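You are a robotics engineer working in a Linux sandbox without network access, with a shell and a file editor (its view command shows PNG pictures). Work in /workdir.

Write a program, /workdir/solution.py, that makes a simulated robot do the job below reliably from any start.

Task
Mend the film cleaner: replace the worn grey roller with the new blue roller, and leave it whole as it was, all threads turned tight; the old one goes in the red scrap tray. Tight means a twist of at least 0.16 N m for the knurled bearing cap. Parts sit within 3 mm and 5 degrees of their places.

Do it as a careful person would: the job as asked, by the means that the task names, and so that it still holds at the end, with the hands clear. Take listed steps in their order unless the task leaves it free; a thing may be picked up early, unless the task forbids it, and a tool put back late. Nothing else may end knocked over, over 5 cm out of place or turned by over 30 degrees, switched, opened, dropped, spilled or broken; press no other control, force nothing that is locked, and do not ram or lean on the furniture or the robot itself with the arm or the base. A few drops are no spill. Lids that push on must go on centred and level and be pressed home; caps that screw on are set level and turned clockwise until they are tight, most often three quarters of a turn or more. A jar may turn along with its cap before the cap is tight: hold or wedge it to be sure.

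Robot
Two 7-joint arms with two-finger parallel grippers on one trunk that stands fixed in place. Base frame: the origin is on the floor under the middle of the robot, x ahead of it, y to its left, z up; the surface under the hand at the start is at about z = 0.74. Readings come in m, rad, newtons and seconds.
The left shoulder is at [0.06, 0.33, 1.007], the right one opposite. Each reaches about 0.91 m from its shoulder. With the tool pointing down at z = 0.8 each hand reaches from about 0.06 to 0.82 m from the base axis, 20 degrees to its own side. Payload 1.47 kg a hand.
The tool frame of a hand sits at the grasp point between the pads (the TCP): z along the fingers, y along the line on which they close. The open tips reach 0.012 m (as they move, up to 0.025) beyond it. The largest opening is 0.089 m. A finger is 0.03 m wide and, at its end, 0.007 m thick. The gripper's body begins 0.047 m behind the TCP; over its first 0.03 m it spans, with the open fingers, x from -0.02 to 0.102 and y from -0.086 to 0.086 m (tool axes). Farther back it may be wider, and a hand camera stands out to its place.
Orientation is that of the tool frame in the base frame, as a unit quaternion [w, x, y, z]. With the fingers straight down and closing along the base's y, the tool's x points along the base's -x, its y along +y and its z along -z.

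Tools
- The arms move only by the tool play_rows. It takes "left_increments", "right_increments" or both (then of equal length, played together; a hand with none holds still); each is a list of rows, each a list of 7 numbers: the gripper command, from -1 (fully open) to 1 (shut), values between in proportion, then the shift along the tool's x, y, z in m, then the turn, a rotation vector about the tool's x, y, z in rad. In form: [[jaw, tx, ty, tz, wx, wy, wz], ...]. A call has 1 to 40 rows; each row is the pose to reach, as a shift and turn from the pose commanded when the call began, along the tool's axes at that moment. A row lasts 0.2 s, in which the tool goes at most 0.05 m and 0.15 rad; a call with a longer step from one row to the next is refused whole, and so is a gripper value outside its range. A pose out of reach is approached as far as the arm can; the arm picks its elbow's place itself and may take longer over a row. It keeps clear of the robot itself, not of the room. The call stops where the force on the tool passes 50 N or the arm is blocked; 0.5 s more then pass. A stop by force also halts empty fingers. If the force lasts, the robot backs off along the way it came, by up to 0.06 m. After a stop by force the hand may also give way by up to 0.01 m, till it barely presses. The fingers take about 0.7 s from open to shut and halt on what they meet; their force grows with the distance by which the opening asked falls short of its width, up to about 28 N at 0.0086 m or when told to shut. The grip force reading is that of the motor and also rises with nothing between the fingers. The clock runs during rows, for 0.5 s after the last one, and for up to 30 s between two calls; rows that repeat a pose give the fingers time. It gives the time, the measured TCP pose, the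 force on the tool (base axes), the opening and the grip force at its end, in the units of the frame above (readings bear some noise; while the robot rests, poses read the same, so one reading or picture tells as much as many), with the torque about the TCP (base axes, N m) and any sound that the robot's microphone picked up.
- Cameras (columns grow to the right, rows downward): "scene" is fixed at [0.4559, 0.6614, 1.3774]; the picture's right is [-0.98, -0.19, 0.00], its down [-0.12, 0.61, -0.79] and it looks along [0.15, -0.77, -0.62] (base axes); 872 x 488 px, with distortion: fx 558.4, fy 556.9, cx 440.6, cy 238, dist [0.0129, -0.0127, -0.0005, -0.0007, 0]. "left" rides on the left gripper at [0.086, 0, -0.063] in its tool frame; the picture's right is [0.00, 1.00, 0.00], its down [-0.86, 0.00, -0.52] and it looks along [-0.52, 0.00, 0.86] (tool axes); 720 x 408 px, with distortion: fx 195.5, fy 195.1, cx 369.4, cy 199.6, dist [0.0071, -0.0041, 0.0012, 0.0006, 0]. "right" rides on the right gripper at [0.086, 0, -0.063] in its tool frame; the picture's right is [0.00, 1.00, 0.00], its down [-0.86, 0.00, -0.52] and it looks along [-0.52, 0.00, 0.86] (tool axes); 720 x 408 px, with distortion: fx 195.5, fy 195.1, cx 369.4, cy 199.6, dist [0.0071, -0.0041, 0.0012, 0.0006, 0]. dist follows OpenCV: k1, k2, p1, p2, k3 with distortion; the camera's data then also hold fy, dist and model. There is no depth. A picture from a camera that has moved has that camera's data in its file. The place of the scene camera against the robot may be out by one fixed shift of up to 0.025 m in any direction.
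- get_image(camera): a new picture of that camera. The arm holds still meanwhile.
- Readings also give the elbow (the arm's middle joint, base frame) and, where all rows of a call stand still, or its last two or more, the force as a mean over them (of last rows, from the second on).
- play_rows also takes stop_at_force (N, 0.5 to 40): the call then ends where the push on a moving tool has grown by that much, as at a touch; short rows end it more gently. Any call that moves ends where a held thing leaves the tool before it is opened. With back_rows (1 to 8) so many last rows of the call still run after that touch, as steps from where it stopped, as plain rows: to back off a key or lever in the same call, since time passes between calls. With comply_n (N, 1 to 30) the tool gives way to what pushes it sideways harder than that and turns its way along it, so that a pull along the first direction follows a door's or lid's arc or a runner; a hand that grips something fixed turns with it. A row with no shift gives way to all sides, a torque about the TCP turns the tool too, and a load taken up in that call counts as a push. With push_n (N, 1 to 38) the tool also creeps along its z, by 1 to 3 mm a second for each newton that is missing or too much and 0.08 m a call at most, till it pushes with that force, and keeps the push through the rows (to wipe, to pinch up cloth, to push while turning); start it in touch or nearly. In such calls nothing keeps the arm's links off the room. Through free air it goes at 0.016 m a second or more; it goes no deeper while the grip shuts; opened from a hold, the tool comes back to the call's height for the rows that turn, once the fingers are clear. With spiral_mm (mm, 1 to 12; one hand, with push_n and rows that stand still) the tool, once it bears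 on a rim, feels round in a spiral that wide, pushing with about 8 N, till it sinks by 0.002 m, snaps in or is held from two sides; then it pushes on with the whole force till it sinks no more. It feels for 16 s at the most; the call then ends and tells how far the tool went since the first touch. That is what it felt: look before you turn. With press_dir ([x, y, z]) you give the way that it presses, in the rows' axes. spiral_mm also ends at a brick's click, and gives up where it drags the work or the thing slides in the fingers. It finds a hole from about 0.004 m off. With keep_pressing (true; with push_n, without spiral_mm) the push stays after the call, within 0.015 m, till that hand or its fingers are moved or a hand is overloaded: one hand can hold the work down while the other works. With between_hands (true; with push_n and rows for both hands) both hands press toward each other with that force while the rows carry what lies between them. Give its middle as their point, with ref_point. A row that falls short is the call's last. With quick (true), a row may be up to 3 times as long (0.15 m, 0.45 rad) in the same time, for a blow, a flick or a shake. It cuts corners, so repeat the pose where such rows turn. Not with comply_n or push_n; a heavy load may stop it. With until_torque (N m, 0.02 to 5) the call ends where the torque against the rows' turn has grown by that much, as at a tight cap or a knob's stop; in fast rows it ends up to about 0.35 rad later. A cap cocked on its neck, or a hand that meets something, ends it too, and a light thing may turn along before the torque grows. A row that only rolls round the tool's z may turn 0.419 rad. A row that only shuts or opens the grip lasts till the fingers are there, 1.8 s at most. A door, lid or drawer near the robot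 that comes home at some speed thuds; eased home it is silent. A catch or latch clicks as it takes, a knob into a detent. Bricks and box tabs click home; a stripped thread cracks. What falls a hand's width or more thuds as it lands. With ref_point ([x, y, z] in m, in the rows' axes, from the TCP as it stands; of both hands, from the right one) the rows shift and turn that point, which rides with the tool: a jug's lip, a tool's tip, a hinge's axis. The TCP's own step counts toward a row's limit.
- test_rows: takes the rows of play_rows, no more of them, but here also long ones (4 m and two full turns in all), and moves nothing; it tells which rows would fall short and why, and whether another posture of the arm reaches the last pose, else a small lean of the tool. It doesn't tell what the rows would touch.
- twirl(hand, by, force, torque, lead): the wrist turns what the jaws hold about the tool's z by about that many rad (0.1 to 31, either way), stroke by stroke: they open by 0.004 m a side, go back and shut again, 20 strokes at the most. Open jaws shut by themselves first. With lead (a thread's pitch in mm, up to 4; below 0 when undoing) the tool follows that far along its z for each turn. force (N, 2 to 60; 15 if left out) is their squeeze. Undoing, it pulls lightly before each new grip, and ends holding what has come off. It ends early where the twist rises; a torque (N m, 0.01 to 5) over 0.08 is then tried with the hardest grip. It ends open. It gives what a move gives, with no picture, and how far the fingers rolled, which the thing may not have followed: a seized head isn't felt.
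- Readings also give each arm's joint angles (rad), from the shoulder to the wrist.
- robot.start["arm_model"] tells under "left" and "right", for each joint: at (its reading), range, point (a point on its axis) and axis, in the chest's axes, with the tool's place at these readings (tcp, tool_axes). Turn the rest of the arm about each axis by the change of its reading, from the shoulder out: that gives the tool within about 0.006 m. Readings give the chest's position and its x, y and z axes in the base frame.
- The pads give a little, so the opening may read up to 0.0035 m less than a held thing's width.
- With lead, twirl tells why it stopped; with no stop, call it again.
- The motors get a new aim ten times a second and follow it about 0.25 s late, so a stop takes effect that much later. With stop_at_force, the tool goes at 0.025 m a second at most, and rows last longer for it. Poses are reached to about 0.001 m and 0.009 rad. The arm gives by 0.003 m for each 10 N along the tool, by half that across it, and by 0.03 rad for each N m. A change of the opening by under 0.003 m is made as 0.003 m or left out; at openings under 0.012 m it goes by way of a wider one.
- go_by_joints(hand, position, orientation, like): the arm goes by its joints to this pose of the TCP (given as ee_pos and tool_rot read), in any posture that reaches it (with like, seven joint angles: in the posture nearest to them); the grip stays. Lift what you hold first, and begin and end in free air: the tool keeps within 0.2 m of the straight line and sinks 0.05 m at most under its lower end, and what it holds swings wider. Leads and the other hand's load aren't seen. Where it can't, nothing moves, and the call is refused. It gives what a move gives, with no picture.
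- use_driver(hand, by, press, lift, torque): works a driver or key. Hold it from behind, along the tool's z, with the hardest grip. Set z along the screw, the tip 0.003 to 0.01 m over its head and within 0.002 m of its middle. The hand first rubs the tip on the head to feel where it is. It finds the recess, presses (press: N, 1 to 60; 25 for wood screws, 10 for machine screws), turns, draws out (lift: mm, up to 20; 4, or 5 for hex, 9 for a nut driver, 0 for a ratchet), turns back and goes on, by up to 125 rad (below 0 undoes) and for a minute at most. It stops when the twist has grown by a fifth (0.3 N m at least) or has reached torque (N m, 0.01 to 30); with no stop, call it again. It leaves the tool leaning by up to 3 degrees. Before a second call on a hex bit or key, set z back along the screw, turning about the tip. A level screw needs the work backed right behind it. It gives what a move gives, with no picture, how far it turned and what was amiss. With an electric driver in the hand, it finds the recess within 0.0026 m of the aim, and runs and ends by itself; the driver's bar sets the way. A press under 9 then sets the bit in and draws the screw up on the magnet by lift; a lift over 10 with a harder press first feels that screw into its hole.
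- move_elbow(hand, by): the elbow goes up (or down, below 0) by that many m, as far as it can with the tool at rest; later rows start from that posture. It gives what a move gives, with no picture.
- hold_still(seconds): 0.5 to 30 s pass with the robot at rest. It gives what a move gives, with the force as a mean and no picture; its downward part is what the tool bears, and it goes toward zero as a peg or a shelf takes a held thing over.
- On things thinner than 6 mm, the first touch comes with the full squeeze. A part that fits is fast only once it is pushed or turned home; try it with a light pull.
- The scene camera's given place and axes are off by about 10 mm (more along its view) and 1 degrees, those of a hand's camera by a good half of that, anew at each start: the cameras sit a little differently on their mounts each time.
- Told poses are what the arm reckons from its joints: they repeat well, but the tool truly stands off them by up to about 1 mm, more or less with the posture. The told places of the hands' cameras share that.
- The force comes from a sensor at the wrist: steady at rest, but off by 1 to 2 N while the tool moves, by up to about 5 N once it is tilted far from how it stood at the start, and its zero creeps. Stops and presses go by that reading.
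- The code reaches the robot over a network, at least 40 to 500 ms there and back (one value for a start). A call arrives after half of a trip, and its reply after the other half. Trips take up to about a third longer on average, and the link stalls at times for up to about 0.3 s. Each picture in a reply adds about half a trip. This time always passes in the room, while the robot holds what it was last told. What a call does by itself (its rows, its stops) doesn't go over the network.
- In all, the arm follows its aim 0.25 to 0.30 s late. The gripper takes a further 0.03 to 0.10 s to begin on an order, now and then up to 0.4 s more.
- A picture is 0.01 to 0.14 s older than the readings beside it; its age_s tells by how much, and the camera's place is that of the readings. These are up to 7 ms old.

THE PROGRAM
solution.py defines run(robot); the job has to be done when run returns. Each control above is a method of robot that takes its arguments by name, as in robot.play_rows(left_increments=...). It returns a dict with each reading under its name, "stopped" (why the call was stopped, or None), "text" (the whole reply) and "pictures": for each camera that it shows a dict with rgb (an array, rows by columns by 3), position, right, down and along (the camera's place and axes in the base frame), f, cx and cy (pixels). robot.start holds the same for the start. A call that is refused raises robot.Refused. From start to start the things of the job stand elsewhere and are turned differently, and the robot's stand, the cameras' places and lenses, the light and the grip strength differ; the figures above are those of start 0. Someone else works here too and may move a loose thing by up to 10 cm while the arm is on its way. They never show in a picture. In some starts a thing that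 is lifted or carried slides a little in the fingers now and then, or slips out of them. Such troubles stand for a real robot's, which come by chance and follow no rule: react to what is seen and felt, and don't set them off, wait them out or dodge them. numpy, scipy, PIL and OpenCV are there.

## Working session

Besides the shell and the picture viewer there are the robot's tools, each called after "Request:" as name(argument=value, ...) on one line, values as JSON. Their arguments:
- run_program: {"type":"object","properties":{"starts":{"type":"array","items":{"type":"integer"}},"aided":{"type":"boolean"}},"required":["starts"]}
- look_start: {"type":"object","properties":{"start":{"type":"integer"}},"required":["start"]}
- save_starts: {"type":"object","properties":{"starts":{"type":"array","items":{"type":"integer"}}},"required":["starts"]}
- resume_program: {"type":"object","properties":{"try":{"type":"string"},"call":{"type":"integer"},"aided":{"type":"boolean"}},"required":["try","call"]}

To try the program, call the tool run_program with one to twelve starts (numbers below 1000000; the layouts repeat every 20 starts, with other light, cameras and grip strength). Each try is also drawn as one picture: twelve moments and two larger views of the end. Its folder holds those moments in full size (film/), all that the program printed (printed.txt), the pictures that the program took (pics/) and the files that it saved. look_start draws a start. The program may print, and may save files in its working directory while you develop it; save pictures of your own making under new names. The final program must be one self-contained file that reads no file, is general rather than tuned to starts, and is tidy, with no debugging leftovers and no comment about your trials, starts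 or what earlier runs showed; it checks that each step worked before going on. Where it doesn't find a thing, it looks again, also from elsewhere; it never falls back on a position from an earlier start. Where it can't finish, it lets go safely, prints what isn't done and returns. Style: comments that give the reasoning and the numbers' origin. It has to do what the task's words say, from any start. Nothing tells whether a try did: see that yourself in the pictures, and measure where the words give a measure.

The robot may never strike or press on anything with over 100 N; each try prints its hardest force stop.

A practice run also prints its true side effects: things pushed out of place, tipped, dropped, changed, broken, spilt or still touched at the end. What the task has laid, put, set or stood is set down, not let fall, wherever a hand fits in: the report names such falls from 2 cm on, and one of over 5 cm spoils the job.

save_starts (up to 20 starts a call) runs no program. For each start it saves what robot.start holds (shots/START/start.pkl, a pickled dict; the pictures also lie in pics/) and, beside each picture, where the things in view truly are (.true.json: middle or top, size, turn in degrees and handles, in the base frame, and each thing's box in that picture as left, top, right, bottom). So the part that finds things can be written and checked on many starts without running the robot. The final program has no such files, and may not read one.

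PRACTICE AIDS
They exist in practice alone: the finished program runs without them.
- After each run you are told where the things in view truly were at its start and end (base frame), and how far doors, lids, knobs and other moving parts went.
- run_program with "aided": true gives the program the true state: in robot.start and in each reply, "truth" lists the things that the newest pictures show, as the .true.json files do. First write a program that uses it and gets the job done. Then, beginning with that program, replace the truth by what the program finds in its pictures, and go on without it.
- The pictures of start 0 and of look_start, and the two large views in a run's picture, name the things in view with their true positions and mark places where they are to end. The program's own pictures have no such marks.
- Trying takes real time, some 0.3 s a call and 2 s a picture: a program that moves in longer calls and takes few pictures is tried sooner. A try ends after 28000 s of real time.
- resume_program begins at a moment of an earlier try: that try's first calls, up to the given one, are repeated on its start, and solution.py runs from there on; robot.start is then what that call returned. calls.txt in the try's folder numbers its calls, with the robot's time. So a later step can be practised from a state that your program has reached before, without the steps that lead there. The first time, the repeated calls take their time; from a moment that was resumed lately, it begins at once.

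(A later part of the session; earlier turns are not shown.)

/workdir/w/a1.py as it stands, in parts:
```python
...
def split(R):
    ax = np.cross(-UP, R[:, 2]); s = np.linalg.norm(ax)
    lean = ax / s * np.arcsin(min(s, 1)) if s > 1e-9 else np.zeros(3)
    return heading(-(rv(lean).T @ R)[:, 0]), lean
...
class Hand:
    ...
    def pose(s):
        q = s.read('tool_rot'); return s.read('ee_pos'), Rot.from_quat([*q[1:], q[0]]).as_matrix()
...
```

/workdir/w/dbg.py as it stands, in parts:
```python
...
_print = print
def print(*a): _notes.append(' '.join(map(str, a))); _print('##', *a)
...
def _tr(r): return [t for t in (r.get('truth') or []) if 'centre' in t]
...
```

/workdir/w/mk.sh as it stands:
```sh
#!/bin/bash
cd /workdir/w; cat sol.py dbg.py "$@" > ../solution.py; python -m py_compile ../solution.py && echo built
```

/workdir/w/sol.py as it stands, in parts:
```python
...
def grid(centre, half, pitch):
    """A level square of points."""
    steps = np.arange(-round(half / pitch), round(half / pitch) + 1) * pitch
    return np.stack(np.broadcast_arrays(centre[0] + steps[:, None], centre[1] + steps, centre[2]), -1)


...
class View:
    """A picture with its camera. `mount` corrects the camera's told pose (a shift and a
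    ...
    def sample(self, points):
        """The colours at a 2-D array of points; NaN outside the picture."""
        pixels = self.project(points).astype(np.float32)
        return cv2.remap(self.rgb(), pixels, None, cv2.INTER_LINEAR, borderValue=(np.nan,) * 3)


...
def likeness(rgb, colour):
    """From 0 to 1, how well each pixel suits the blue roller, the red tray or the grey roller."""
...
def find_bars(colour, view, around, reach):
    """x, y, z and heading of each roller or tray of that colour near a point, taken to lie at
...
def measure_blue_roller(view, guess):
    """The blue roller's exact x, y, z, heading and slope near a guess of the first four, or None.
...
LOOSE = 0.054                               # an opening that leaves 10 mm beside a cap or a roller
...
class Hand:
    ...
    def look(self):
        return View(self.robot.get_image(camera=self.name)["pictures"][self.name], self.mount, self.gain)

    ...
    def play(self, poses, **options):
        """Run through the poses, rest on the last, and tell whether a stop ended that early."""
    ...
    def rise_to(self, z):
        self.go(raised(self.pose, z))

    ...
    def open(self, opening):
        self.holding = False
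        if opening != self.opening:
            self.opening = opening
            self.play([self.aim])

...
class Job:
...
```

View /tmp/m.png

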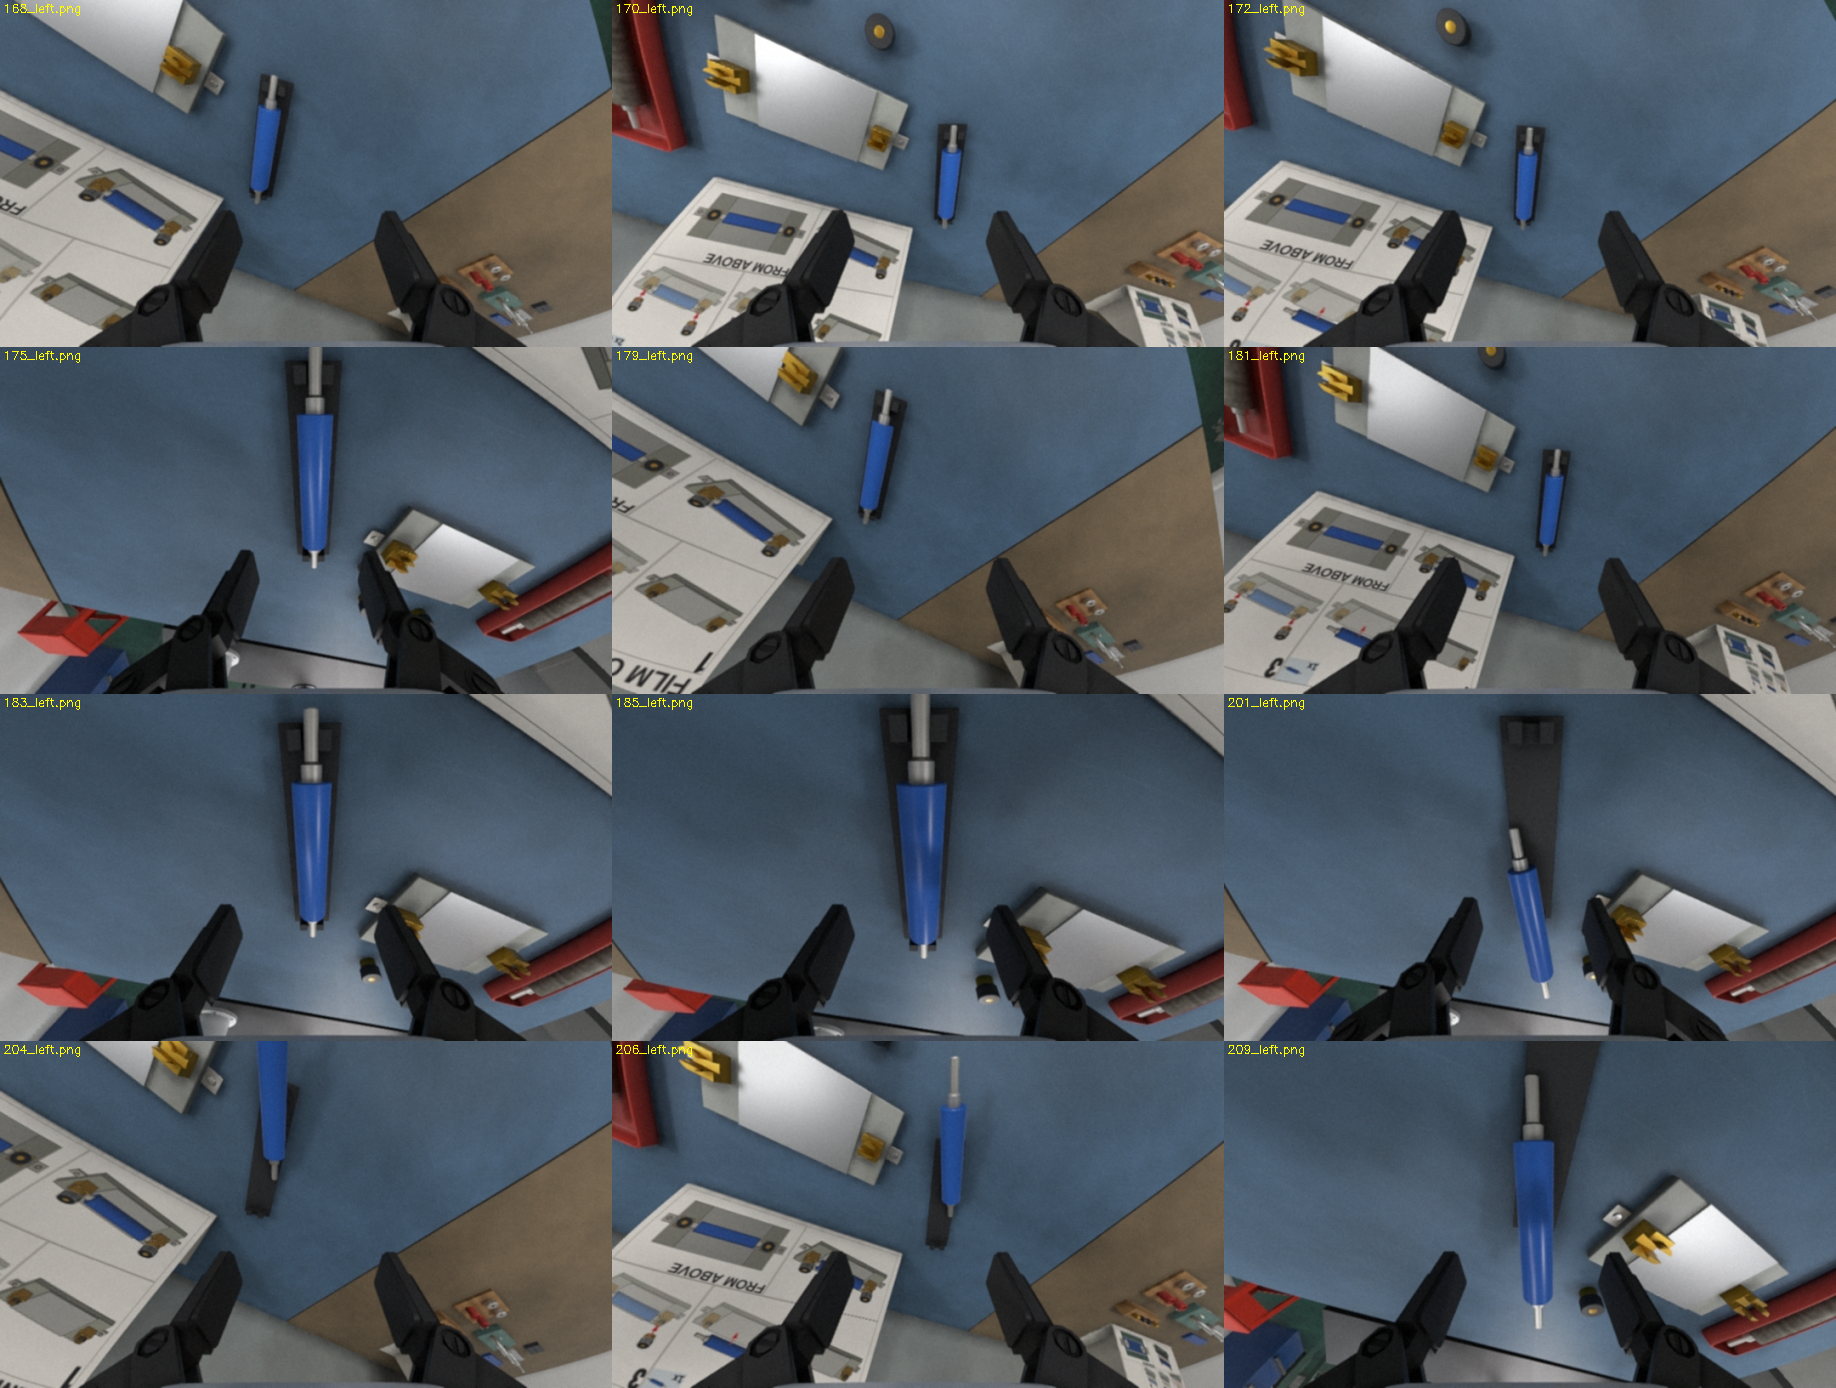

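View /tmp/m2.png

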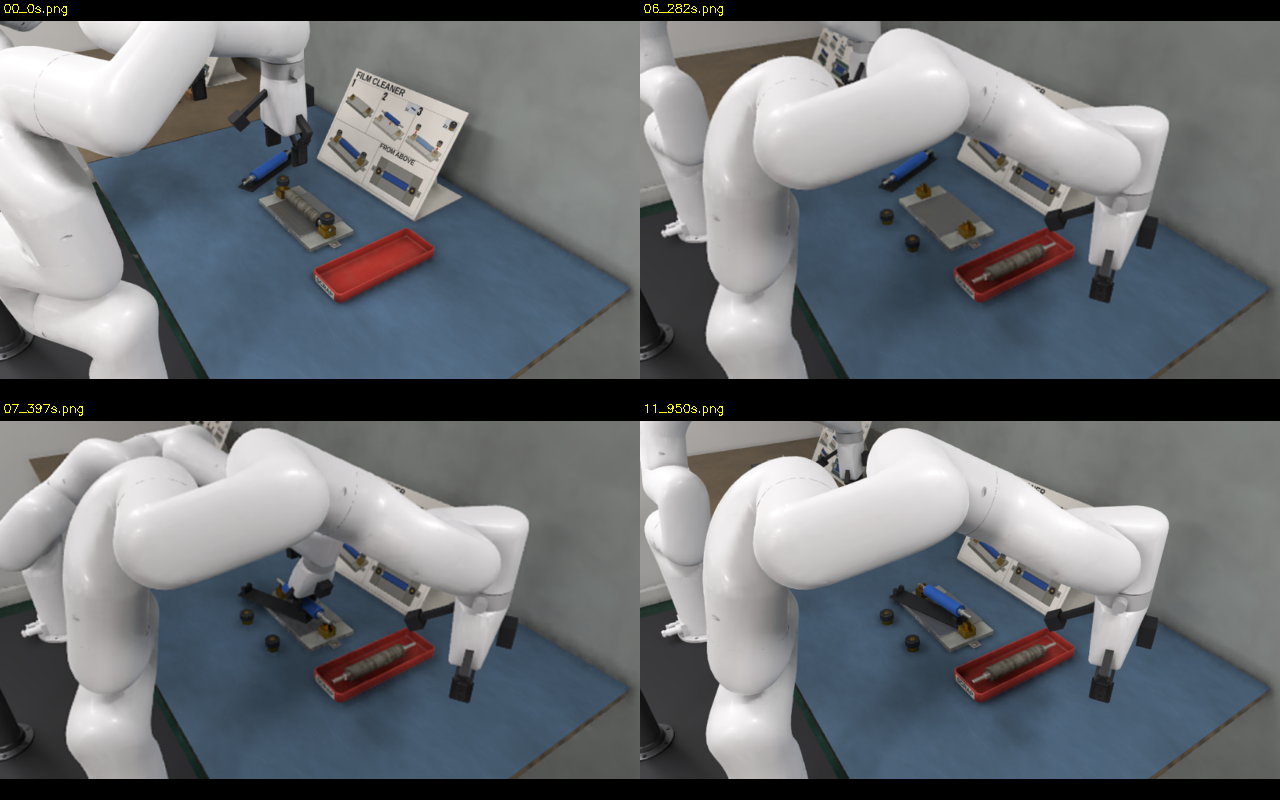

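```bash
cd /workdir/w; cat inj0.py inj1.py; cat rep.sh ctx.sh; cat slips.py; ./mk.sh
```

```text
_LAY = np.array([[0.609, 0.217], [0.618, 0.289], [0.675, 0.31], [0.612, 0.27], [0.591, 0.295], [0.49, 0.27], [0.541, 0.387], [0.636, 0.309], [0.614, 0.26], [0.555, 0.146], [0.506, 0.213], [0.643, 0.278], [0.514, 0.394], [0.633, 0.189], [0.485, 0.228], [0.605, 0.278], [0.618, 0.389], [0.573, 0.23], [0.485, 0.358], [0.521, 0.209]])

_done = set(); _cnt = {}
def HOOK(s, who, poses, k):
    b = [t for t in _tr(s.robot.start) if 'blue' in t['name']][0]['centre']
    lay = int(np.argmin(np.linalg.norm(_LAY - b[:2], axis=1)))
    for n, (hand, name, frac, *kick) in enumerate(FAULTS.get(lay, [])):
        if n in _done or not s.holding or s.name[0] != hand or not who.endswith(name): continue
        _cnt[n] = _cnt.get(n, 0) + 1
        if _cnt[n] < frac: continue
        frac -= _cnt[n] - 1
        _done.add(n); m = max(1, int(round(len(poses) * frac)))
        _play(s, poses[:m].copy(), **k)
        here = s.pose.copy()
        if kick: _play(s, np.linspace(here, here + kick[0], 9)[1:])
        for jaw in (-0.3, 1): s.robot.play_rows(**{s.name + '_increments': [[jaw, 0, 0, 0, 0, 0, 0]] * 3}) if jaw < 0 else None
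        s.holding = False; s.opening = 0.058
        _play(s, np.linspace(s.pose, here + [0, 0, 0.025, 0, 0, 0], 9)[1:]); s.opening = 0; _play(s, [s.pose]); s.holding = True
        print('INJECT', hand, name, frac); poses[:] = s.pose
        for t in _tr(s.robot.get_image(camera='scene')): _print('NOW', t['name'], t['centre'], t['yaw'], t['tilt'])
        return
_P = 'remove_cap.set_cap_down.travel.go'; _G = 'scrap_grey_roller.carry_roller.go'; _B = 'fit_blue_roller.carry_roller.go'; _S = 'start_cap.travel.go'; _L = 'refit_cap.pick_cap.rise_to.go'
FAULTS = {18: [('l', _B, 0.2)], 13: [('l', _B, 1.15)]}
def _lay(robot):
    b = [t for t in _tr(robot.start) if 'blue' in t['name']][0]['centre']
    return int(np.argmin(np.linalg.norm(_LAY - b[:2], axis=1)))
_str = Hand.straddle
def _st(s, poses, z, deeper=0.0):
    k = {1: 1, 2: 3, 3: 2, 5: 4}.get(_lay(s.robot), 0)
    if len(poses) == 5 and k:
        if s.name == 'right': poses = [(poses[k] + poses[k + (1 if k % 2 else -1)]) / 2]
        else: poses = poses[k:]
    return _str(s, poses, z, deeper)
Hand.straddle = _st
_fs = Job.free_spot
def _f(s, hand, ahead, radius):
    d = {0: (0.092, -0.04), 8: (0.097, -0.02), 10: (0.1, -0.05), 19: (0.1, -0.01)}.get(_lay(s.robot))
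    if d and ahead < 0.2: return at(s.studs[hand], s.table) + d[0] * s.front() + d[1] * s.outward(hand)
    return _fs(s, hand, ahead, radius)
Job.free_spot = _f
#!/bin/bash
# summary of one batch of runs
for d in $(ls -dv /workdir/runs/$1_*); do echo "== $(basename $d) $(grep -h '^TIME' $d/printed.txt)"; grep -h '^##\|Error' $d/printed.txt | sed 's/## The \(.\)[a-z]* cap is tight at /\1 /; s/## The film cleaner is mended./OK/; s/ turns,//; s/ N m\.//' | cut -c1-170 | tr '\n' '|'; echo; done
#!/bin/bash
# ctx.sh run pattern before [nth]
f=/workdir/runs/$1/printed.txt; n=$(grep -n "$2" $f | sed -n "${4:-1}p" | cut -d: -f1); echo "== $1"; sed -n "$((n-$3)),$((n+${5:-0}))p" $f | sed -E 's/^(t[0-9]+ .) [^ ]*(\.[a-z_]+\.[a-z_]+) /\1 \2 /; s/ T \[[^]]*\]//; s/  +/ /g' | cut -c1-220
import sys,re,glob,numpy as np
for d in sorted(glob.glob('/workdir/runs/'+sys.argv[1]+'_*')):
    last=None
    for l in open(d+'/printed.txt'):
        m=re.search(r'IH \[([^\]]*)\] y\S+ t(\d+)',l); w=re.search(r' w ([\d.]+)',l)
        if m and w and 0.02<float(w.group(1))<0.04:
            v=np.array(m.group(1).split(),float)
            if last is not None and np.linalg.norm(v-last[0])>2.5: print(d[14:],*l.split()[:3],last[0],'->',v,'tilt',last[1],m.group(2))
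            last=(v,m.group(2))
        elif w: last=None
built
```

Request:
run_program(starts=[1001], aided=true)

```text
start 1001: the program ran to its end; ended at 488 s after 248 calls; force stops 0; side effects: none; picture: runs/021_start1001/film.png
truly, at the start (base frame, m): new blue roller middle [0.618, 0.289, 0.764], turned 25.0 degrees; knurled bearing cap middle [0.58, 0.14, 0.794], turned -90.0 degrees; knurled bearing cap middle [0.58, -0.07, 0.794], turned -90.0 degrees; worn grey roller middle [0.58, 0.035, 0.773], turned -90.0 degrees; red scrap tray top [0.61, -0.22, 0.744], turned 180.0 degrees; red scrap tray middle [0.61, -0.22, 0.754], turned 180.0 degrees; roller rest middle [0.618, 0.29, 0.753], turned 25.0 degrees
truly, at the end (base frame, m): new blue roller middle [0.58, 0.034, 0.773], turned 90.0 degrees; knurled bearing cap middle [0.58, 0.14, 0.794], turned 11.0 degrees; knurled bearing cap middle [0.58, -0.07, 0.794], turned 9.0 degrees; worn grey roller middle [0.608, -0.225, 0.76], turned 0.0 degrees; red scrap tray top [0.611, -0.22, 0.744], turned 180.0 degrees; roller rest middle [0.618, 0.291, 0.753], turned 25.0 degrees; red scrap tray middle [0.611, -0.22, 0.754], turned 180.0 degrees
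```

```bash
cd /workdir/w; cp sol.py ../solution.py; ./rep.sh 021; grep -n 'fit_blue\|pick_roller\|blue\|carry_roller\|lower_into' ../runs/021_start1001/printed.txt | sed -E 's/  +/ /g; s/ j \[[^]]*\]//' | cut -c1-230 | tail -62
```

```text
== 021_start1001 TIME 487.4
l 0.27|r 0.25|OK|
133:t225 r scrap_grey_roller.pick_roller.open [ 0.5415 -0.1632 0.9681 5.9253] e [-0.2 0. 0.1] [-1 0 1] F [-0.2 -0.1 -0.6] T [ 0.01 -0.04 -0.01] w 0.0697 
134:t232 r ler.pick_roller.approach.travel.go [0.5802 0.035 0.8539 1.5694] e [-0. 0.3 1. ] [ 1 -4 -4] F [-0.5 -0.4 -0.4] T [ 0.06 -0.09 0. ] w 0.0697 
135:LOOK 22 scrap_grey_roller.pick_roller.approach
137:t234 r scrap_grey_roller.pick_roller.go [0.5804 0.0351 0.8229 1.568 ] e [ 0.2 0.4 -0. ] [0 3 0] F [-0.2 -0.6 -0.7] T [ 0.09 -0.04 0. ] w 0.0697 
138:t235 r y_roller.pick_roller.straddle.open [0.5805 0.0351 0.823 1.568 ] e [0.2 0.3 0.1] [0 5 0] F [-0.4 -0.7 -0.4] T [ 0.11 -0.08 -0.01] w 0.0536 
139:t236 r rey_roller.pick_roller.straddle.go [0.5805 0.0351 0.823 1.568 ] e [0.3 0.4 0.1] [0 6 0] F [-0.4 -0.6 -0.3] T [ 0.09 -0.07 0. ] w 0.0536 
140:t239 r y_roller.pick_roller.straddle.feel [0.5806 0.0344 0.7835 1.568 ] e [ 0.4 -0.3 -0.4] [0 3 0] F [-0.7 -0.1 -0.3] T [ 0.02 -0.12 0. ] w 0.0536 IH [-0.6 0.6 10.5] y-90 t4 z0.773
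141:t240 r _grey_roller.pick_roller.grip.open [0.5804 0.0344 0.7837 1.5694] e [ 0. -0.2 -0.1] [ 1 -1 3] F [-0.8 -0.9 -0.6] T [ 0.2 -0.12 -0.01] w 0.0315 IH [-0.6 0.4 10.7] y-90 t4 z0.773
142:t244 r scrap_grey_roller.pick_roller.feel [0.5806 0.0344 0.8279 1.5708] e [ 0.2 -0.2 -0. ] [ 3 -4 3] F [-0.4 -0.3 -3.2] T [ 0.03 -0.07 0. ] w 0.0315 IH [-0.6 0.6 10.9] y-90 t4 z0.817
143:t245 r scrap_grey_roller.carry_roller.go [0.5349 0.0348 0.8284 1.568 ] e [-0.3 0.1 0.5] [ 0 -5 -1] F [-0.9 -0.4 -3.4] T [ 0.06 -0.15 0. ] w 0.0315 IH [-0.2 -0.1 10.4] y-90 t5 z0.818
144:t248 r scrap_grey_roller.carry_roller.go [ 0.5348 -0.2196 0.8285 1.5708] e [ 0.2 -0.1 0.6] [ 0 -4 -1] F [-0.4 -0.2 -3.1] T [ 0.02 -0.09 0. ] w 0.0315 IH [-0.6 -0.2 10.5] y-90 t5 z0.818
145:t250 r scrap_grey_roller.carry_roller.go [ 0.6125 -0.2194 0.829 1.568 ] e [0.2 0.3 1.1] [-3 -4 -1] F [-0.2 -0.1 -3.2] T [ 0.01 -0.06 0. ] w 0.0315 IH [-0.4 -0.5 11. ] y-90 t5 z0.818
158:t271 l oller.pick_roller.seek.survey.open [0.5603 0.4899 0.9471 5.9049] e [ 0.4 -0.5 0.1] [0 0 0] F [0. 0. 0.] T [-0.01 0. 0.01] w 0.0888 
159:t280 l .pick_roller.seek.survey.travel.go [0.5407 0.3291 0.9639 0.6878] e [-0.1 -0.5 -0. ] [-2 -3 -3] F [0.4 0.1 0. ] T [-0.03 0.06 0. ] w 0.0888 
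160:LOOK 25 fit_blue_roller.pick_roller.seek.survey
161: find_bars blue [0.6228 0.2915 0.7639 0.4189] err [ 4.8 2.5 -0.1]; [0.9148 0.1475 0.7639 1.2217]
162:t282 l .pick_roller.seek.survey.travel.go [0.5418 0.1992 0.9636 0.4274] e [-0.4 -0.7 -0.3] [0 1 4] F [-0.1 0.3 0.1] T [-0.06 -0.02 0.01] w 0.0888 
163:LOOK 26 fit_blue_roller.pick_roller.seek.survey
164: find_bars blue [0.6328 0.2975 0.7639 0.4189] err [14.8 8.5 -0.1]; [ 0.8948 -0.0625 0.7639 1.6755]
165: SEEK blue roller [0.6193 0.2903 0.7776 0.4189]
166:t284 l fit_blue_roller.pick_roller.open [0.5419 0.1997 0.9636 0.4293] e [-0.2 0. -0.2] [2 1 3] F [0. 0.4 0.1] T [-0.06 0.01 0.01] w 0.0697 
167:t290 l ler.pick_roller.approach.travel.go [0.6194 0.2899 0.8577 3.5587] e [ 0.1 -0.4 0.1] [-2 4 -1] F [ 0.1 -0.1 0.2] T [0.01 0.01 0. ] w 0.0697 
168:LOOK 27 fit_blue_roller.pick_roller.approach
169: find_bars blue [0.6193 0.2903 0.7776 0.4189] err [ 1.3 1.3 13.6]
170:t291 l fit_blue_roller.pick_roller.go [0.6194 0.2905 0.8279 3.5587] e [0.1 0.2 0.3] [-2 -2 2] F [ 0.5 0.3 -0.4] T [-0.05 0.07 0. ] w 0.0697 
171:LOOK 28 fit_blue_roller.pick_roller
172: measure_blue_roller [ 0.6182 0.2901 0.7671 0.4241 -0.0037] err [0.2 1.1 3.1]
173:t293 l e_roller.pick_roller.straddle.open [0.6195 0.2902 0.8279 3.5587] e [ 0.2 -0.2 0.2] [-1 -2 1] F [ 0.4 0.3 -0.4] T [-0.05 0.07 0. ] w 0.0536 
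174:t294 l lue_roller.pick_roller.straddle.go [0.6181 0.2898 0.8279 3.5646] e [-0.1 -0.3 0.2] [-1 -2 2] F [ 0.1 0. -0.2] T [0. 0.01 0. ] w 0.0536 
175:t297 l e_roller.pick_roller.straddle.feel [0.6186 0.2899 0.7783 3.567 ] e [ 0.4 -0.2 0.2] [ 1 -2 2] F [ 0.1 -0.1 -0.2] T [0. 0.01 0. ] w 0.0536 IH [-0.9 0.6 14.3] y25 t15 z0.764
176:t299 l _blue_roller.pick_roller.grip.open [0.6191 0.29 0.7782 3.5646] e [ 0.8 -0. 0. ] [-2 4 -4] F [-0.2 -0.5 -0.1] T [ 0.04 -0.13 -0.04] w 0.0315 IH [-0.2 -0. 14.2] y24 t15 z0.764
177:t302 l fit_blue_roller.pick_roller.feel [0.6181 0.2897 0.8282 3.5646] e [-0.2 -0.3 0.3] [-2 4 -4] F [ 0.4 0.4 -3.3] T [-0.05 0.06 0. ] w 0.0315 IH [-0. -0.3 14.2] y24 t15 z0.814
178:t304 l fit_blue_roller.carry_roller.go [0.5359 0.2907 0.8278 3.5646] e [-0. 0.5 -0.1] [-2 4 -4] F [ 0.5 0.1 -2.8] T [-0.01 0.07 0.01] w 0.0315 IH [-0.8 -0.6 13.8] y24 t15 z0.814
179:t307 l fit_blue_roller.carry_roller.go [0.5347 0.0358 0.8277 4.7039] e [-0.6 -0.1 -0.2] [-6 1 -1] F [ 0.2 0. -3.1] T [-0.01 0.04 0.01] w 0.0315 IH [ 0.2 -0.7 14.7] y90 t15 z0.813
180:t308 l fit_blue_roller.carry_roller.go [0.5797 0.036 0.8276 4.7124] e [ 0.2 0.3 -0.3] [ 3 1 -1] F [ 0.2 0.1 -3.3] T [-0.03 0.03 0. ] w 0.0315 IH [-0. -0.7 14.6] y90 t15 z0.813
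181:LOOK 29 fit_blue_roller
182: measure_blue_roller [ 0.5789 0.0374 0.8148 1.5702 -0.003 ] err [-0.1 1.4 1.8]
183:t310 l it_blue_roller.lower_into_slots.go [0.5804 0.034 0.8137 4.7124] e [ 0.3 -0. -0.3] [ 3 4 -1] F [-0.1 0.3 -3.3] T [-0.05 -0.01 0. ] w 0.0315 IH [-0.1 -0.4 14.7] y90 t15 z0.799
184:t312 l _blue_roller.lower_into_slots.feel [0.5804 0.0341 0.7875 4.7124] e [0.3 0.1 7.5] [ 3 1 -1] F [ 0.2 -0.1 -2.9] T [-0.01 0.02 0.01] w 0.0315 the force on the tool changed IH [-0.1 -0.4 14.5] y90 t15 z0.773
185:t313 l fit_blue_roller.open [0.5804 0.0341 0.7874 4.7124] e [ 0.3 0.1 -0.1] [ 3 4 -1] F [ 0.2 0.1 -0.3] T [-0.01 0.03 0.01] w 0.0541 IH [-0.2 -0.4 14.4] y90 t15 z0.773
186:t315 l fit_blue_roller.rise_to.go [0.5797 0.0343 0.828 4.7124] e [-0.4 0.3 0.1] [ 3 1 -1] F [ 0.1 -0.2 -0.2] T [0.03 0.01 0. ] w 0.0541 
187:LOOK 30 fit_blue_roller
188: measure_blue_roller [ 0.5797 0.0345 0.7731 1.5711 -0.0189] err [-0.3 0.5 0.1]
288:END {'name': 'new blue roller', 'centre': [0.58, 0.034, 0.773], 'size': [0.238, 0.032, 0.032], 'yaw': 90.0, 'tilt': 15, 'foot_top_z': [0.753, 0.792]}
```

```bash
cd /workdir/w; cat > r1.py <<'EOF'

def run(robot):
    job = Job(robot); h = job.left; h.opening = LOOSE
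    def truth():
        for t in _tr(robot.get_image(camera='left')):
            if 'blue' in t['name'] or 'rest' in t['name']: _print('   NOW', t)
    _print(robot.start['text'][:900]); truth()
    h.play([h.aim]*3)
    h.open(0); truth()
    h.play([h.aim]*3)
    z = h.pose[2]
    for dz in (0.01, 0.02, 0.04):
        h.rise_to(z + dz); h.play([h.aim]*5); truth()
        r = robot.hold_still(seconds=1); _print(r['left_ft_force'], r['left_torque'], r['left_width'])
    h.look()
    _print(r['text'])
EOF
./mk.sh r1.py
```

```text
built
```

Request:
resume_program(try="020_start1001", call=179, aided=true)

```text
start 1001: the program ran to its end; ended at 379 s after 18 calls; force stops 0; side effects: fc rest is still touched; fc roller is still touched; picture: runs/022_start1001/film.png
truly, at the start (base frame, m): new blue roller middle [0.618, 0.289, 0.764], turned 25.0 degrees; knurled bearing cap middle [0.58, 0.14, 0.794], turned -90.0 degrees; knurled bearing cap middle [0.58, -0.07, 0.794], turned -90.0 degrees; worn grey roller middle [0.58, 0.035, 0.773], turned -90.0 degrees; red scrap tray top [0.61, -0.22, 0.744], turned 180.0 degrees; red scrap tray middle [0.61, -0.22, 0.754], turned 180.0 degrees; roller rest middle [0.618, 0.29, 0.753], turned 25.0 degrees
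truly, at the end (base frame, m): new blue roller middle [0.54, 0.258, 0.816], turned 34.0 degrees; knurled bearing cap middle [0.449, 0.101, 0.755], turned -56.0 degrees; knurled bearing cap middle [0.45, -0.03, 0.755], turned -35.0 degrees; worn grey roller middle [0.608, -0.222, 0.76], turned 0.0 degrees; red scrap tray top [0.611, -0.22, 0.744], turned 180.0 degrees; roller rest middle [0.613, 0.291, 0.775], turned 26.0 degrees; red scrap tray middle [0.611, -0.22, 0.754], turned 180.0 degrees; leaflet middle [0.89, 0.077, 0.873], turned -87.0 degrees
0.538, 0.257, 0.788], 'size': [0.238, 0.032, 0.032], 'yaw': 34.0, 'tilt': 17, 'foot_top_z': [0.737, 0.839]}
   NOW {'name': 'roller rest', 'centre': [0.616, 0.291, 0.758], 'size': [0.23, 0.05, 0.026], 'yaw': 25.0, 'tilt': 3, 'foot_top_z': [0.74, 0.776]}
[0.3, 0.0, -3.8] [0.03, 0.02, 0.0] 0.0329
t370 l rise_to.go [0.5382 0.2569 0.8057 3.7339] e [ 0.1  0.  -0.3] [0 2 1] F [ 0.  -0.1 -3.7] T [0.01 0.01 0.  ] w 0.0329 j [-0.2  0.3  0.4  0.9]  IH [ 1.3 -0.5  7.7] y34 t20 z0.798
t372 l  [0.538  0.2569 0.8056 3.7339] e [-0.1  0.  -0.4] [0 2 1] F [ 0.2  0.1 -3.6] T [0.01 0.   0.  ] w 0.0329 j [-0.2  0.3  0.4  0.9]  IH [ 1.4 -0.4  8.6] y34 t20 z0.797
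   NOW {'name': 'new blue roller', 'centre': [0.539, 0.258, 0.797], 'size': [0.238, 0.032, 0.032], 'yaw': 34.0, 'tilt': 20, 'foot_top_z': [0.741, 0.853]}
   NOW {'name': 'roller rest', 'centre': [0.616, 0.292, 0.764], 'size': [0.23, 0.05, 0.026], 'yaw': 25.0, 'tilt': 5, 'foot_top_z': [0.74, 0.788]}
[0.2, 0.1, -3.6] [0.01, 0.0, 0.0] 0.0329
t375 l rise_to.go [0.5374 0.2563 0.826  3.7345] e [-0.7 -0.6 -0. ] [0 2 1] F [-0.2  0.  -3.6] T [ 0.01 -0.03  0.01] w 0.0329 j [-0.2  0.3  0.4  0.9]  IH [ 3.1  0.  10. ] y34 t25 z0.816
t377 l  [0.5374 0.2563 0.8258 3.7339] e [-0.7 -0.6 -0.2] [ 0  4 -1] F [-0.1  0.  -3.6] T [ 0.02 -0.05  0.  ] w 0.0329 j [-0.2  0.3  0.4  0.9]  IH [3.1 0.  9.8] y34 t25 z0.816
   NOW {'name': 'new blue roller', 'centre': [0.54, 0.258, 0.816], 'size': [0.238, 0.032, 0.032], 'yaw': 34.0, 'tilt': 25, 'foot_top_z': [0.75, 0.881]}
   NOW {'name': 'roller rest', 'centre': [0.613, 0.291, 0.775], 'size': [0.23, 0.05, 0.026], 'yaw': 26.0, 'tilt': 11, 'foot_top_z': [0.74, 0.809]}
[-0.1, 0.0, -3.6] [0.03, -0.04, 0.0] 0.0329
LOOK 0 
time: 378.4
left_ee_pos: [0.5374, 0.2563, 0.8257]
left_tool_rot: [0.0, 0.957, 0.292, 0.002]
left_ft_force: [-0.1, 0.0, -3.6]
left_mean force: [-0.11, -0.03, -3.59]
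left_torque: [0.03, -0.04, 0.0]
left_width: 0.0329
left_grip_force: 27.9
left_joint angles: [-0.23, 0.265, 0.393, 2.175, -0.152, 0.724, 0.855]
left_elbow: [0.185, 0.3389, 1.277]
right_ee_pos: [0.561, -0.4883, 0.947]
right_tool_rot: [0.001, 0.479, 0.878, 0.001]
right_ft_force: [-0.4, -0.3, -0.6]
right_mean force: [-0.45, -0.32, -0.61]
right_torque: [0.05, -0.07, 0.01]
right_width: 0.0888
right_grip_force: 0.0
right_joint angles: [-0.412, 0.201, 0.113, 1.854, -0.021, 1.086, -2.433]
right_elbow: [0.163, -0.3681, 1.2841]
chest position: [-0.0, -0.0002, 1.0069]
chest axes: [[1.0, 0.0, -0.0001], [0.0, 1.0, 0.0], [0.0001, 0.0, 1.0]]
```

```bash
cd /workdir/w; cp sol.py ../solution.py; head -32 ../runs/022_start1001/printed.txt | cut -c1-220; python - <<'EOF'
import glob,re,collections
# widths when a roller is gripped, over all logged runs
W=collections.defaultdict(list)
for f in sorted(glob.glob('/workdir/runs/01[0-9]_*/printed.txt')):
    for l in open(f):
        if 'pick_roller.grip' in l:
            w=float(re.search(r' w ([\d.]+)',l).group(1)); W[w].append(f.split('/')[3][:3]+f.split('start')[1].split('/')[0].rjust(3,'_')+l.split()[1])
for w in sorted(W): print(w,len(W[w]),W[w][:6])
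EOF
```

```text
time: 359.4
left_ee_pos: [0.5381, 0.2569, 0.786]
left_tool_rot: [0.002, 0.957, 0.292, 0.001]
left_ft_force: [0.2, 0.0, -0.5]
left_torque: [0.0, 0.02, 0.01]
left_width: 0.0541
left_grip_force: 0.0
left_joint angles: [-0.215, 0.356, 0.367, 2.187, -0.213, 0.628, 0.895]
left_elbow: [0.209, 0.3428, 1.2642]
right_ee_pos: [0.561, -0.4883, 0.947]
right_tool_rot: [0.001, 0.479, 0.878, 0.001]
right_ft_force: [-0.1, -0.2, -0.9]
right_torque: [0.03, -0.03, 0.0]
right_width: 0.0888
right_grip_force: 0.2
right_joint angles: [-0.412, 0.201, 0.113, 1.854, -0.021, 1.086, -2.433]
right_elbow: [0.163, -0.3681, 1.2841]
left joints allow a turn about the tool's z of: [4.538, -2.967]
chest position: [-0.0001, -0.0002, 1.0069]
chest axes: [[1.0, 0.0, 0.0], [0.0, 1.0, 0.0], [0.0, 0.0, 1.0]]
   NOW {'name': 'new blue roller', 'centre': [0.538, 0.256, 0.779], 'size': [0.238, 0.032, 0.032], 'yaw': 34.0, 'tilt': 15, 'foot_top_z': [0.733, 0.825]}
   NOW {'name': 'roller rest', 'centre': [0.618, 0.292, 0.753], 'size': [0.23, 0.05, 0.026], 'yaw': 24.0, 'tilt': 0, 'foot_top_z': [0.74, 0.766]}
t361 l  [0.538  0.2569 0.786  3.7345] e [-0.1  0.   0. ] [1 0 0] F [ 0.1  0.  -0.5] T [0.   0.02 0.01] w 0.0541 j [-0.2  0.4  0.4  0.9]  IH [-0.5  0.7  7. ] y34 t15 z0.779
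t362 l open [0.538  0.2569 0.7861 3.7345] e [-0.1  0.   0.1] [0 2 1] F [ 0.3 -0.2 -0.2] T [0.03 0.03 0.04] w 0.0329 j [-0.2  0.4  0.4  0.9]  IH [ 0.  -0.1  7.1] y34 t15 z0.779
   NOW {'name': 'new blue roller', 'centre': [0.538, 0.257, 0.779], 'size': [0.238, 0.032, 0.032], 'yaw': 34.0, 'tilt': 15, 'foot_top_z': [0.733, 0.825]}
   NOW {'name': 'roller rest', 'centre': [0.618, 0.292, 0.753], 'size': [0.23, 0.05, 0.026], 'yaw': 25.0, 'tilt': 0, 'foot_top_z': [0.74, 0.766]}
t364 l  [0.538  0.2569 0.7861 3.7345] e [-0.1  0.   0.1] [0 2 1] F [ 0.4 -0.1 -0.2] T [0.03 0.05 0.03] w 0.0329 j [-0.2  0.4  0.4  0.9]  IH [ 0.  -0.1  7.1] y34 t15 z0.779
t365 l rise_to.go [0.537  0.2566 0.7953 3.7345] e [-1.1 -0.3 -0.7] [0 2 1] F [ 0.4  0.1 -3.9] T [0.   0.05 0.  ] w 0.0329 j [-0.2  0.3  0.4  0.9]  IH [ 0.2 -0.3  7.3] y34 t17 z0.788
t367 l  [0.5372 0.2566 0.7954 3.7345] e [-0.9 -0.3 -0.6] [0 2 1] F [ 0.3 -0.1 -3.8] T [0.03 0.03 0.  ] w 0.0329 j [-0.2  0.3  0.4  0.9]  IH [0.9 0.1 7.4] y34 t17 z0.788
   NOW {'name': 'new blue roller', 'centre': [0.538, 0.257, 0.788], 'size': [0.238, 0.032, 0.032], 'yaw': 34.0, 'tilt': 17, 'foot_top_z': [0.737, 0.839]}
   NOW {'name': 'roller rest', 'centre': [0.616, 0.291, 0.758], 'size': [0.23, 0.05, 0.026], 'yaw': 25.0, 'tilt': 3, 'foot_top_z': [0.74, 0.776]}
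[0.3, 0.0, -3.8] [0.03, 0.02, 0.0] 0.0329
0.0 2 ['010_41r', '013_35l']
0.0205 1 ['013_33l']
0.0243 1 ['013_33l']
0.0251 1 ['013_33l']
0.0268 2 ['013_35l', '013_35l']
0.0311 1 ['018_96r']
0.0312 5 ['016_35r', '016_39r', '018_67r', '018_75r', '018_78r']
0.0313 3 ['013_43r', '016_33r', '016_42r']
0.0314 15 ['010_48r', '010_48l', '016_47r', '017_60r', '017_60l', '018_60r']
0.0315 53 ['010_43r', '010_45r', '010_45r', '010_45l', '010_45l', '010_46r']
0.0316 55 ['010_42r', '010_49r', '010_49l', '013_33r', '013_33l', '013_34r']
0.0317 55 ['010_37r', '010_37r', '010_37l', '010_40r', '010_40r', '010_40l']
0.0318 2 ['010_46r', '013_46l']
0.0319 2 ['016_43r', '019_78l']
0.032 2 ['017_63l', '017_69r']
0.0324 1 ['019_85l']
0.0325 1 ['019_82l']
0.0326 2 ['010_48l', '019_83l']
0.0331 1 ['018_65r']
0.0332 1 ['019_78l']
```

```bash
cd /workdir/w; python - <<'EOF'
import glob,re,collections,numpy as np
W=collections.defaultdict(list); D=[]
for f in sorted(glob.glob('/workdir/runs/0[01][0-9]_*/printed.txt')):
    capw={'l':[], 'r':[]}
    for l in open(f):
        m=re.search(r' w ([\d.]+)',l)
        if not m: continue
        w=float(m.group(1)); h=l.split()[1]
        if 'set_cap_down.travel' in l and w>0.03: capw[h].append(w)
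        if re.search(r'pick_roller\.feel ',l):
            W[w].append(f.split('/')[3][:3]+f.split('start')[1].split('/')[0].rjust(3,'_')+h)
            if capw.get(h) and w>0.03: D.append((w,np.median(capw[h])))
for w in sorted(W): print(w,len(W[w]),W[w][:6])
D=np.array(D); print(np.corrcoef(D.T)[0,1], np.percentile(D[:,1]-D[:,0],[0,5,50,95,100]))
EOF
grep -h 'slipped' ../runs/0*/printed.txt | sort | uniq -c
for d in $(grep -l 'slipped' ../runs/0*/printed.txt); do if ! grep -q INJECT $d; then echo $d; grep -B1 'slipped' $d | cut -c1-110; fi; done
```

```text
0.0 6 ['010_40r', '010_40l', '016_40l', '016_43r', '018_65l', '018_67l']
0.0281 1 ['016_38l']
0.0289 1 ['017_64l']
0.0311 1 ['018_96r']
0.0312 5 ['016_35r', '016_39r', '018_67r', '018_75r', '018_78r']
0.0313 3 ['013_43r', '016_33r', '016_42r']
0.0314 15 ['010_48r', '010_48l', '016_47r', '017_60r', '017_60l', '018_60r']
0.0315 56 ['008__1r', '008__1l', '009_28r', '009_28l', '010_43r', '010_45r']
0.0316 67 ['008_12r', '008_12l', '008__3r', '008__3l', '008__9r', '008__9l']
0.0317 65 ['009_20r', '009_20l', '009_22r', '009_22l', '009_25r', '009_25l']
0.0318 3 ['010_46r', '010_48l', '013_46l']
0.0319 2 ['009_30l', '019_78l']
0.032 3 ['009_31l', '017_63l', '019_82l']
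0.0326 1 ['019_83l']
0.0514 5 ['010_46r', '010_46l', '010_48r', '010_48l', '013_46l']
0.0515 17 ['009_20r', '009_25r', '009_25l', '009_26l', '009_27r', '009_28r']
0.0516 8 ['009_24r', '009_30r', '010_41r', '013_33r', '013_33l', '013_33l']
0.0517 12 ['008__1l', '008_12l', '008__3r', '009_22r', '009_22l', '010_43r']
0.0518 6 ['010_40r', '010_40l', '010_44r', '010_44l', '013_40r', '013_40l']
0.0519 5 ['008__3l', '009_30l', '010_49r', '010_49l', '013_38r']
0.052 16 ['008_12r', '008__9r', '008__9l', '009_26r', '009_28l', '009_35r']
0.0521 21 ['008__1r', '009_20l', '009_24l', '009_27l', '009_33r', '009_33l']
0.0522 6 ['010_46r', '010_46r', '010_46l', '010_48l', '013_46r', '013_46l']
0.0524 1 ['013_35l']
-0.02373737209284849 [-0.0181   -0.017755  0.0028    0.0034    0.0038  ]
     35 ## Trying to fit the blue roller: the part slipped out of the fingers.
     39 ## Trying to lay the grey roller in the tray: the part slipped out of the fingers.
     16 ## Trying to screw the left cap tight: the part slipped out of the fingers.
     17 ## Trying to screw the right cap tight: the part slipped out of the fingers.
     26 ## Trying to take the left cap off: the part slipped out of the fingers.
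     24 ## Trying to take the right cap off: the part slipped out of the fingers.
      2 Trying to fit the blue roller: the part slipped out of the fingers.
      1 Trying to lay the grey roller in the tray: the part slipped out of the fingers.
../runs/020_start1000/printed.txt
Trying to fit the blue roller: the part slipped out of the fingers.
../runs/020_start1001/printed.txt
Trying to fit the blue roller: the part slipped out of the fingers.
../runs/020_start1006/printed.txt
Trying to lay the grey roller in the tray: the part slipped out of the fingers.
```

```bash
cd /workdir/w; for r in 008 009 019 021; do python slips.py $r | cut -c1-170 | head -12; done; grep -h STATE ../runs/021_start1001/printed.txt; cat ../runs/020_start1001/pics/175_left.json; echo; python - <<'EOF'
import json,pickle,glob,numpy as np,cv2,sys
sys.path.insert(0,'.')
from sol import *
np.set_printoptions(precision=4,suppress=True)
p=pickle.load(open(sorted(glob.glob('../runs/021_start1001/p_025*'))[0],'rb'))
def load(n):
    j=json.load(open(f'../runs/020_start1001/pics/{n}_left.json'))
    j={k:(np.array(v) if isinstance(v,list) else v) for k,v in j.items()}
    j['rgb']=cv2.imread(f'../runs/020_start1001/pics/{n}_left.png')[:,:,::-1]
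    return View(j,p['mount'],p['gain'])
for n in (168,170,172,175,179,181,183):
    v=load(n); print(n,v.eye,find_bars('blue',v,np.array([0.58,0.26,0.764]),0.3))
print(measure_blue_roller(load(185),np.array([.618,.29,.77,.43])))
print(measure_blue_roller(load(212),np.array([.538,.257,.78,.59])),measure_blue_roller(load(212),np.array([.538,.257,.80,.59])))
EOF
```

```text
008_start1 t212 r remove_cap.pick_cap.unscrew.screw [-1.4  1.4 19.2] -> [ 1.1  1.  19. ] tilt 0 0
008_start1 t473 r refit_cap.screw [ 1.3  0.9 19.1] -> [-1.4  0.3 19.3] tilt 0 0
008_start12 t313 l fit_blue_roller.go [ 0.3  0.1 10.1] -> [ 0.3 -0.4 12.7] tilt 15 19
008_start9 t248 r scrap_grey_roller.go [ 0.  -0.2 10.7] -> [ 0.5 -0.5 14.2] tilt 5 6
009_start22 t277 r scrap_grey_roller.travel.go [-0.3 -0.1 15.3] -> [-0.4 -1.  18.3] tilt 4 6
009_start22 t459 r refit_cap.pick_cap.go [ 1.3 -0.1 17.5] -> [ 1.3 -0.1 20.2] tilt 0 1
009_start26 t449 r refit_cap.screw [ 0.6 -1.6 18. ] -> [ 1.9  0.6 18. ] tilt 0 0
019_start78 t247 r scrap_grey_roller.carry_roller.go [-0.4 -1.3 10.8] -> [ 0.5 -0.4 16.6] tilt 6 7
019_start78 t250 r scrap_grey_roller.carry_roller.go [ 0.5 -0.4 16.6] -> [ 0.6 -0.9 19.5] tilt 7 7
019_start82 t381 l refit_cap.run_cap_down.screw [ 1.   1.1 17.7] -> [-1.5 -0.1 17.5] tilt 0 0
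019_start99 t368 l fit_blue_roller.carry_roller.go [ 1.2  0.  13.5] -> [ 1.7 -0.  17. ] tilt 11 9
STATE table 0.7399063809125794 studs [array([0.5805, 0.1395, 0.8096]), array([ 0.58  , -0.0702,  0.8089])] seen [array([0.5797, 0.1407, 0.8096]), array([ 0.5796, -0.0705,  0.8089])] mounts [array([ 2.4578, -1.7189,  0.2963, -4.0824, 10.8206, -3.6396]), array([-1.0444, -5.2678,  4.4262, -5.1243,  5.3715,  0.7622])]
{"position": [0.6827, 0.3241, 0.9405], "right": [0.4084, -0.9128, 0.0025], "down": [-0.7804, -0.3477, 0.5198], "along": [-0.4736, -0.2142, -0.8544], "f": 195.5, "cx": 369.4, "cy": 199.6, "fy": 195.1, "dist": [0.0071, -0.0041, 0.0012, 0.0006, 0], "model": "radial", "age_s": 0.041}
168 [0.4706 0.2759 1.0255] [array([0.622 , 0.292 , 0.764 , 0.4189]), array([0.914 , 0.148 , 0.764 , 1.2217])]
170 [0.4607 0.1662 1.0257] [array([0.634 , 0.298 , 0.764 , 0.4189]), array([ 0.896 , -0.082 ,  0.764 ,  1.6406])]
172 [0.4342 0.2103 1.0252] [array([0.632 , 0.296 , 0.764 , 0.4189]), array([ 0.898 , -0.088 ,  0.764 ,  1.6406])]
175 [0.6849 0.3224 0.9394] [array([0.616 , 0.288 , 0.764 , 0.4189])]
179 [0.4975 0.2985 1.0596] [array([0.622 , 0.292 , 0.764 , 0.4189]), array([0.898 , 0.16  , 0.764 , 1.2915])]
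181 [0.4871 0.1875 1.0603] [array([0.622 , 0.292 , 0.764 , 0.4189]), array([ 0.882 , -0.082 ,  0.764 ,  1.6057])]
183 [0.6992 0.3247 0.9136] [array([0.618 , 0.29  , 0.764 , 0.4189])]
[ 0.6179  0.2899  0.7661  0.4267 -0.0124]
[ 0.5386  0.2574  0.7804  0.5898 -0.2513] [ 0.5386  0.2574  0.7805  0.5898 -0.251 ]
```

```bash
cd /workdir/w; cat > ld.py <<'EOF'
import json,pickle,glob,numpy as np,cv2,sys
sys.path.insert(0,'/workdir/w')
from sol import *
np.set_printoptions(precision=4,suppress=True)
def load(path,mount=np.zeros(6),gain=1.0):
    j=json.load(open(path.replace('.png','.json')))
    j={k:(np.array(v) if isinstance(v,list) else v) for k,v in j.items()}
    j['rgb']=cv2.imread(path)[:,:,::-1]
    return View(j,mount,gain)
EOF
python - <<'EOF'
from ld import *
p=pickle.load(open(sorted(glob.glob('../runs/021_start1001/p_025*'))[0],'rb'))
ims=[]
for n in (168,170,172,181):
    v=load(f'../runs/020_start1001/pics/{n}_left.png',p['mount'],p['gain'])
    rgb=np.nan_to_num(v.sample(grid(np.array([0.618,0.29,0.764]),0.15,0.001)))
    l=likeness(cv2.GaussianBlur(rgb,(0,0),1.6),'blue')
    ims.append(np.vstack([np.clip(rgb[...,::-1],0,255),np.dstack([l*255]*3)]))
cv2.imwrite('/tmp/m.png',np.hstack(ims))
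EOF
```

```text
[ WARN:0@0.360] global loadsave.cpp:1063 imwrite_ Unsupported depth image for selected encoder is fallbacked to CV_8U.
```

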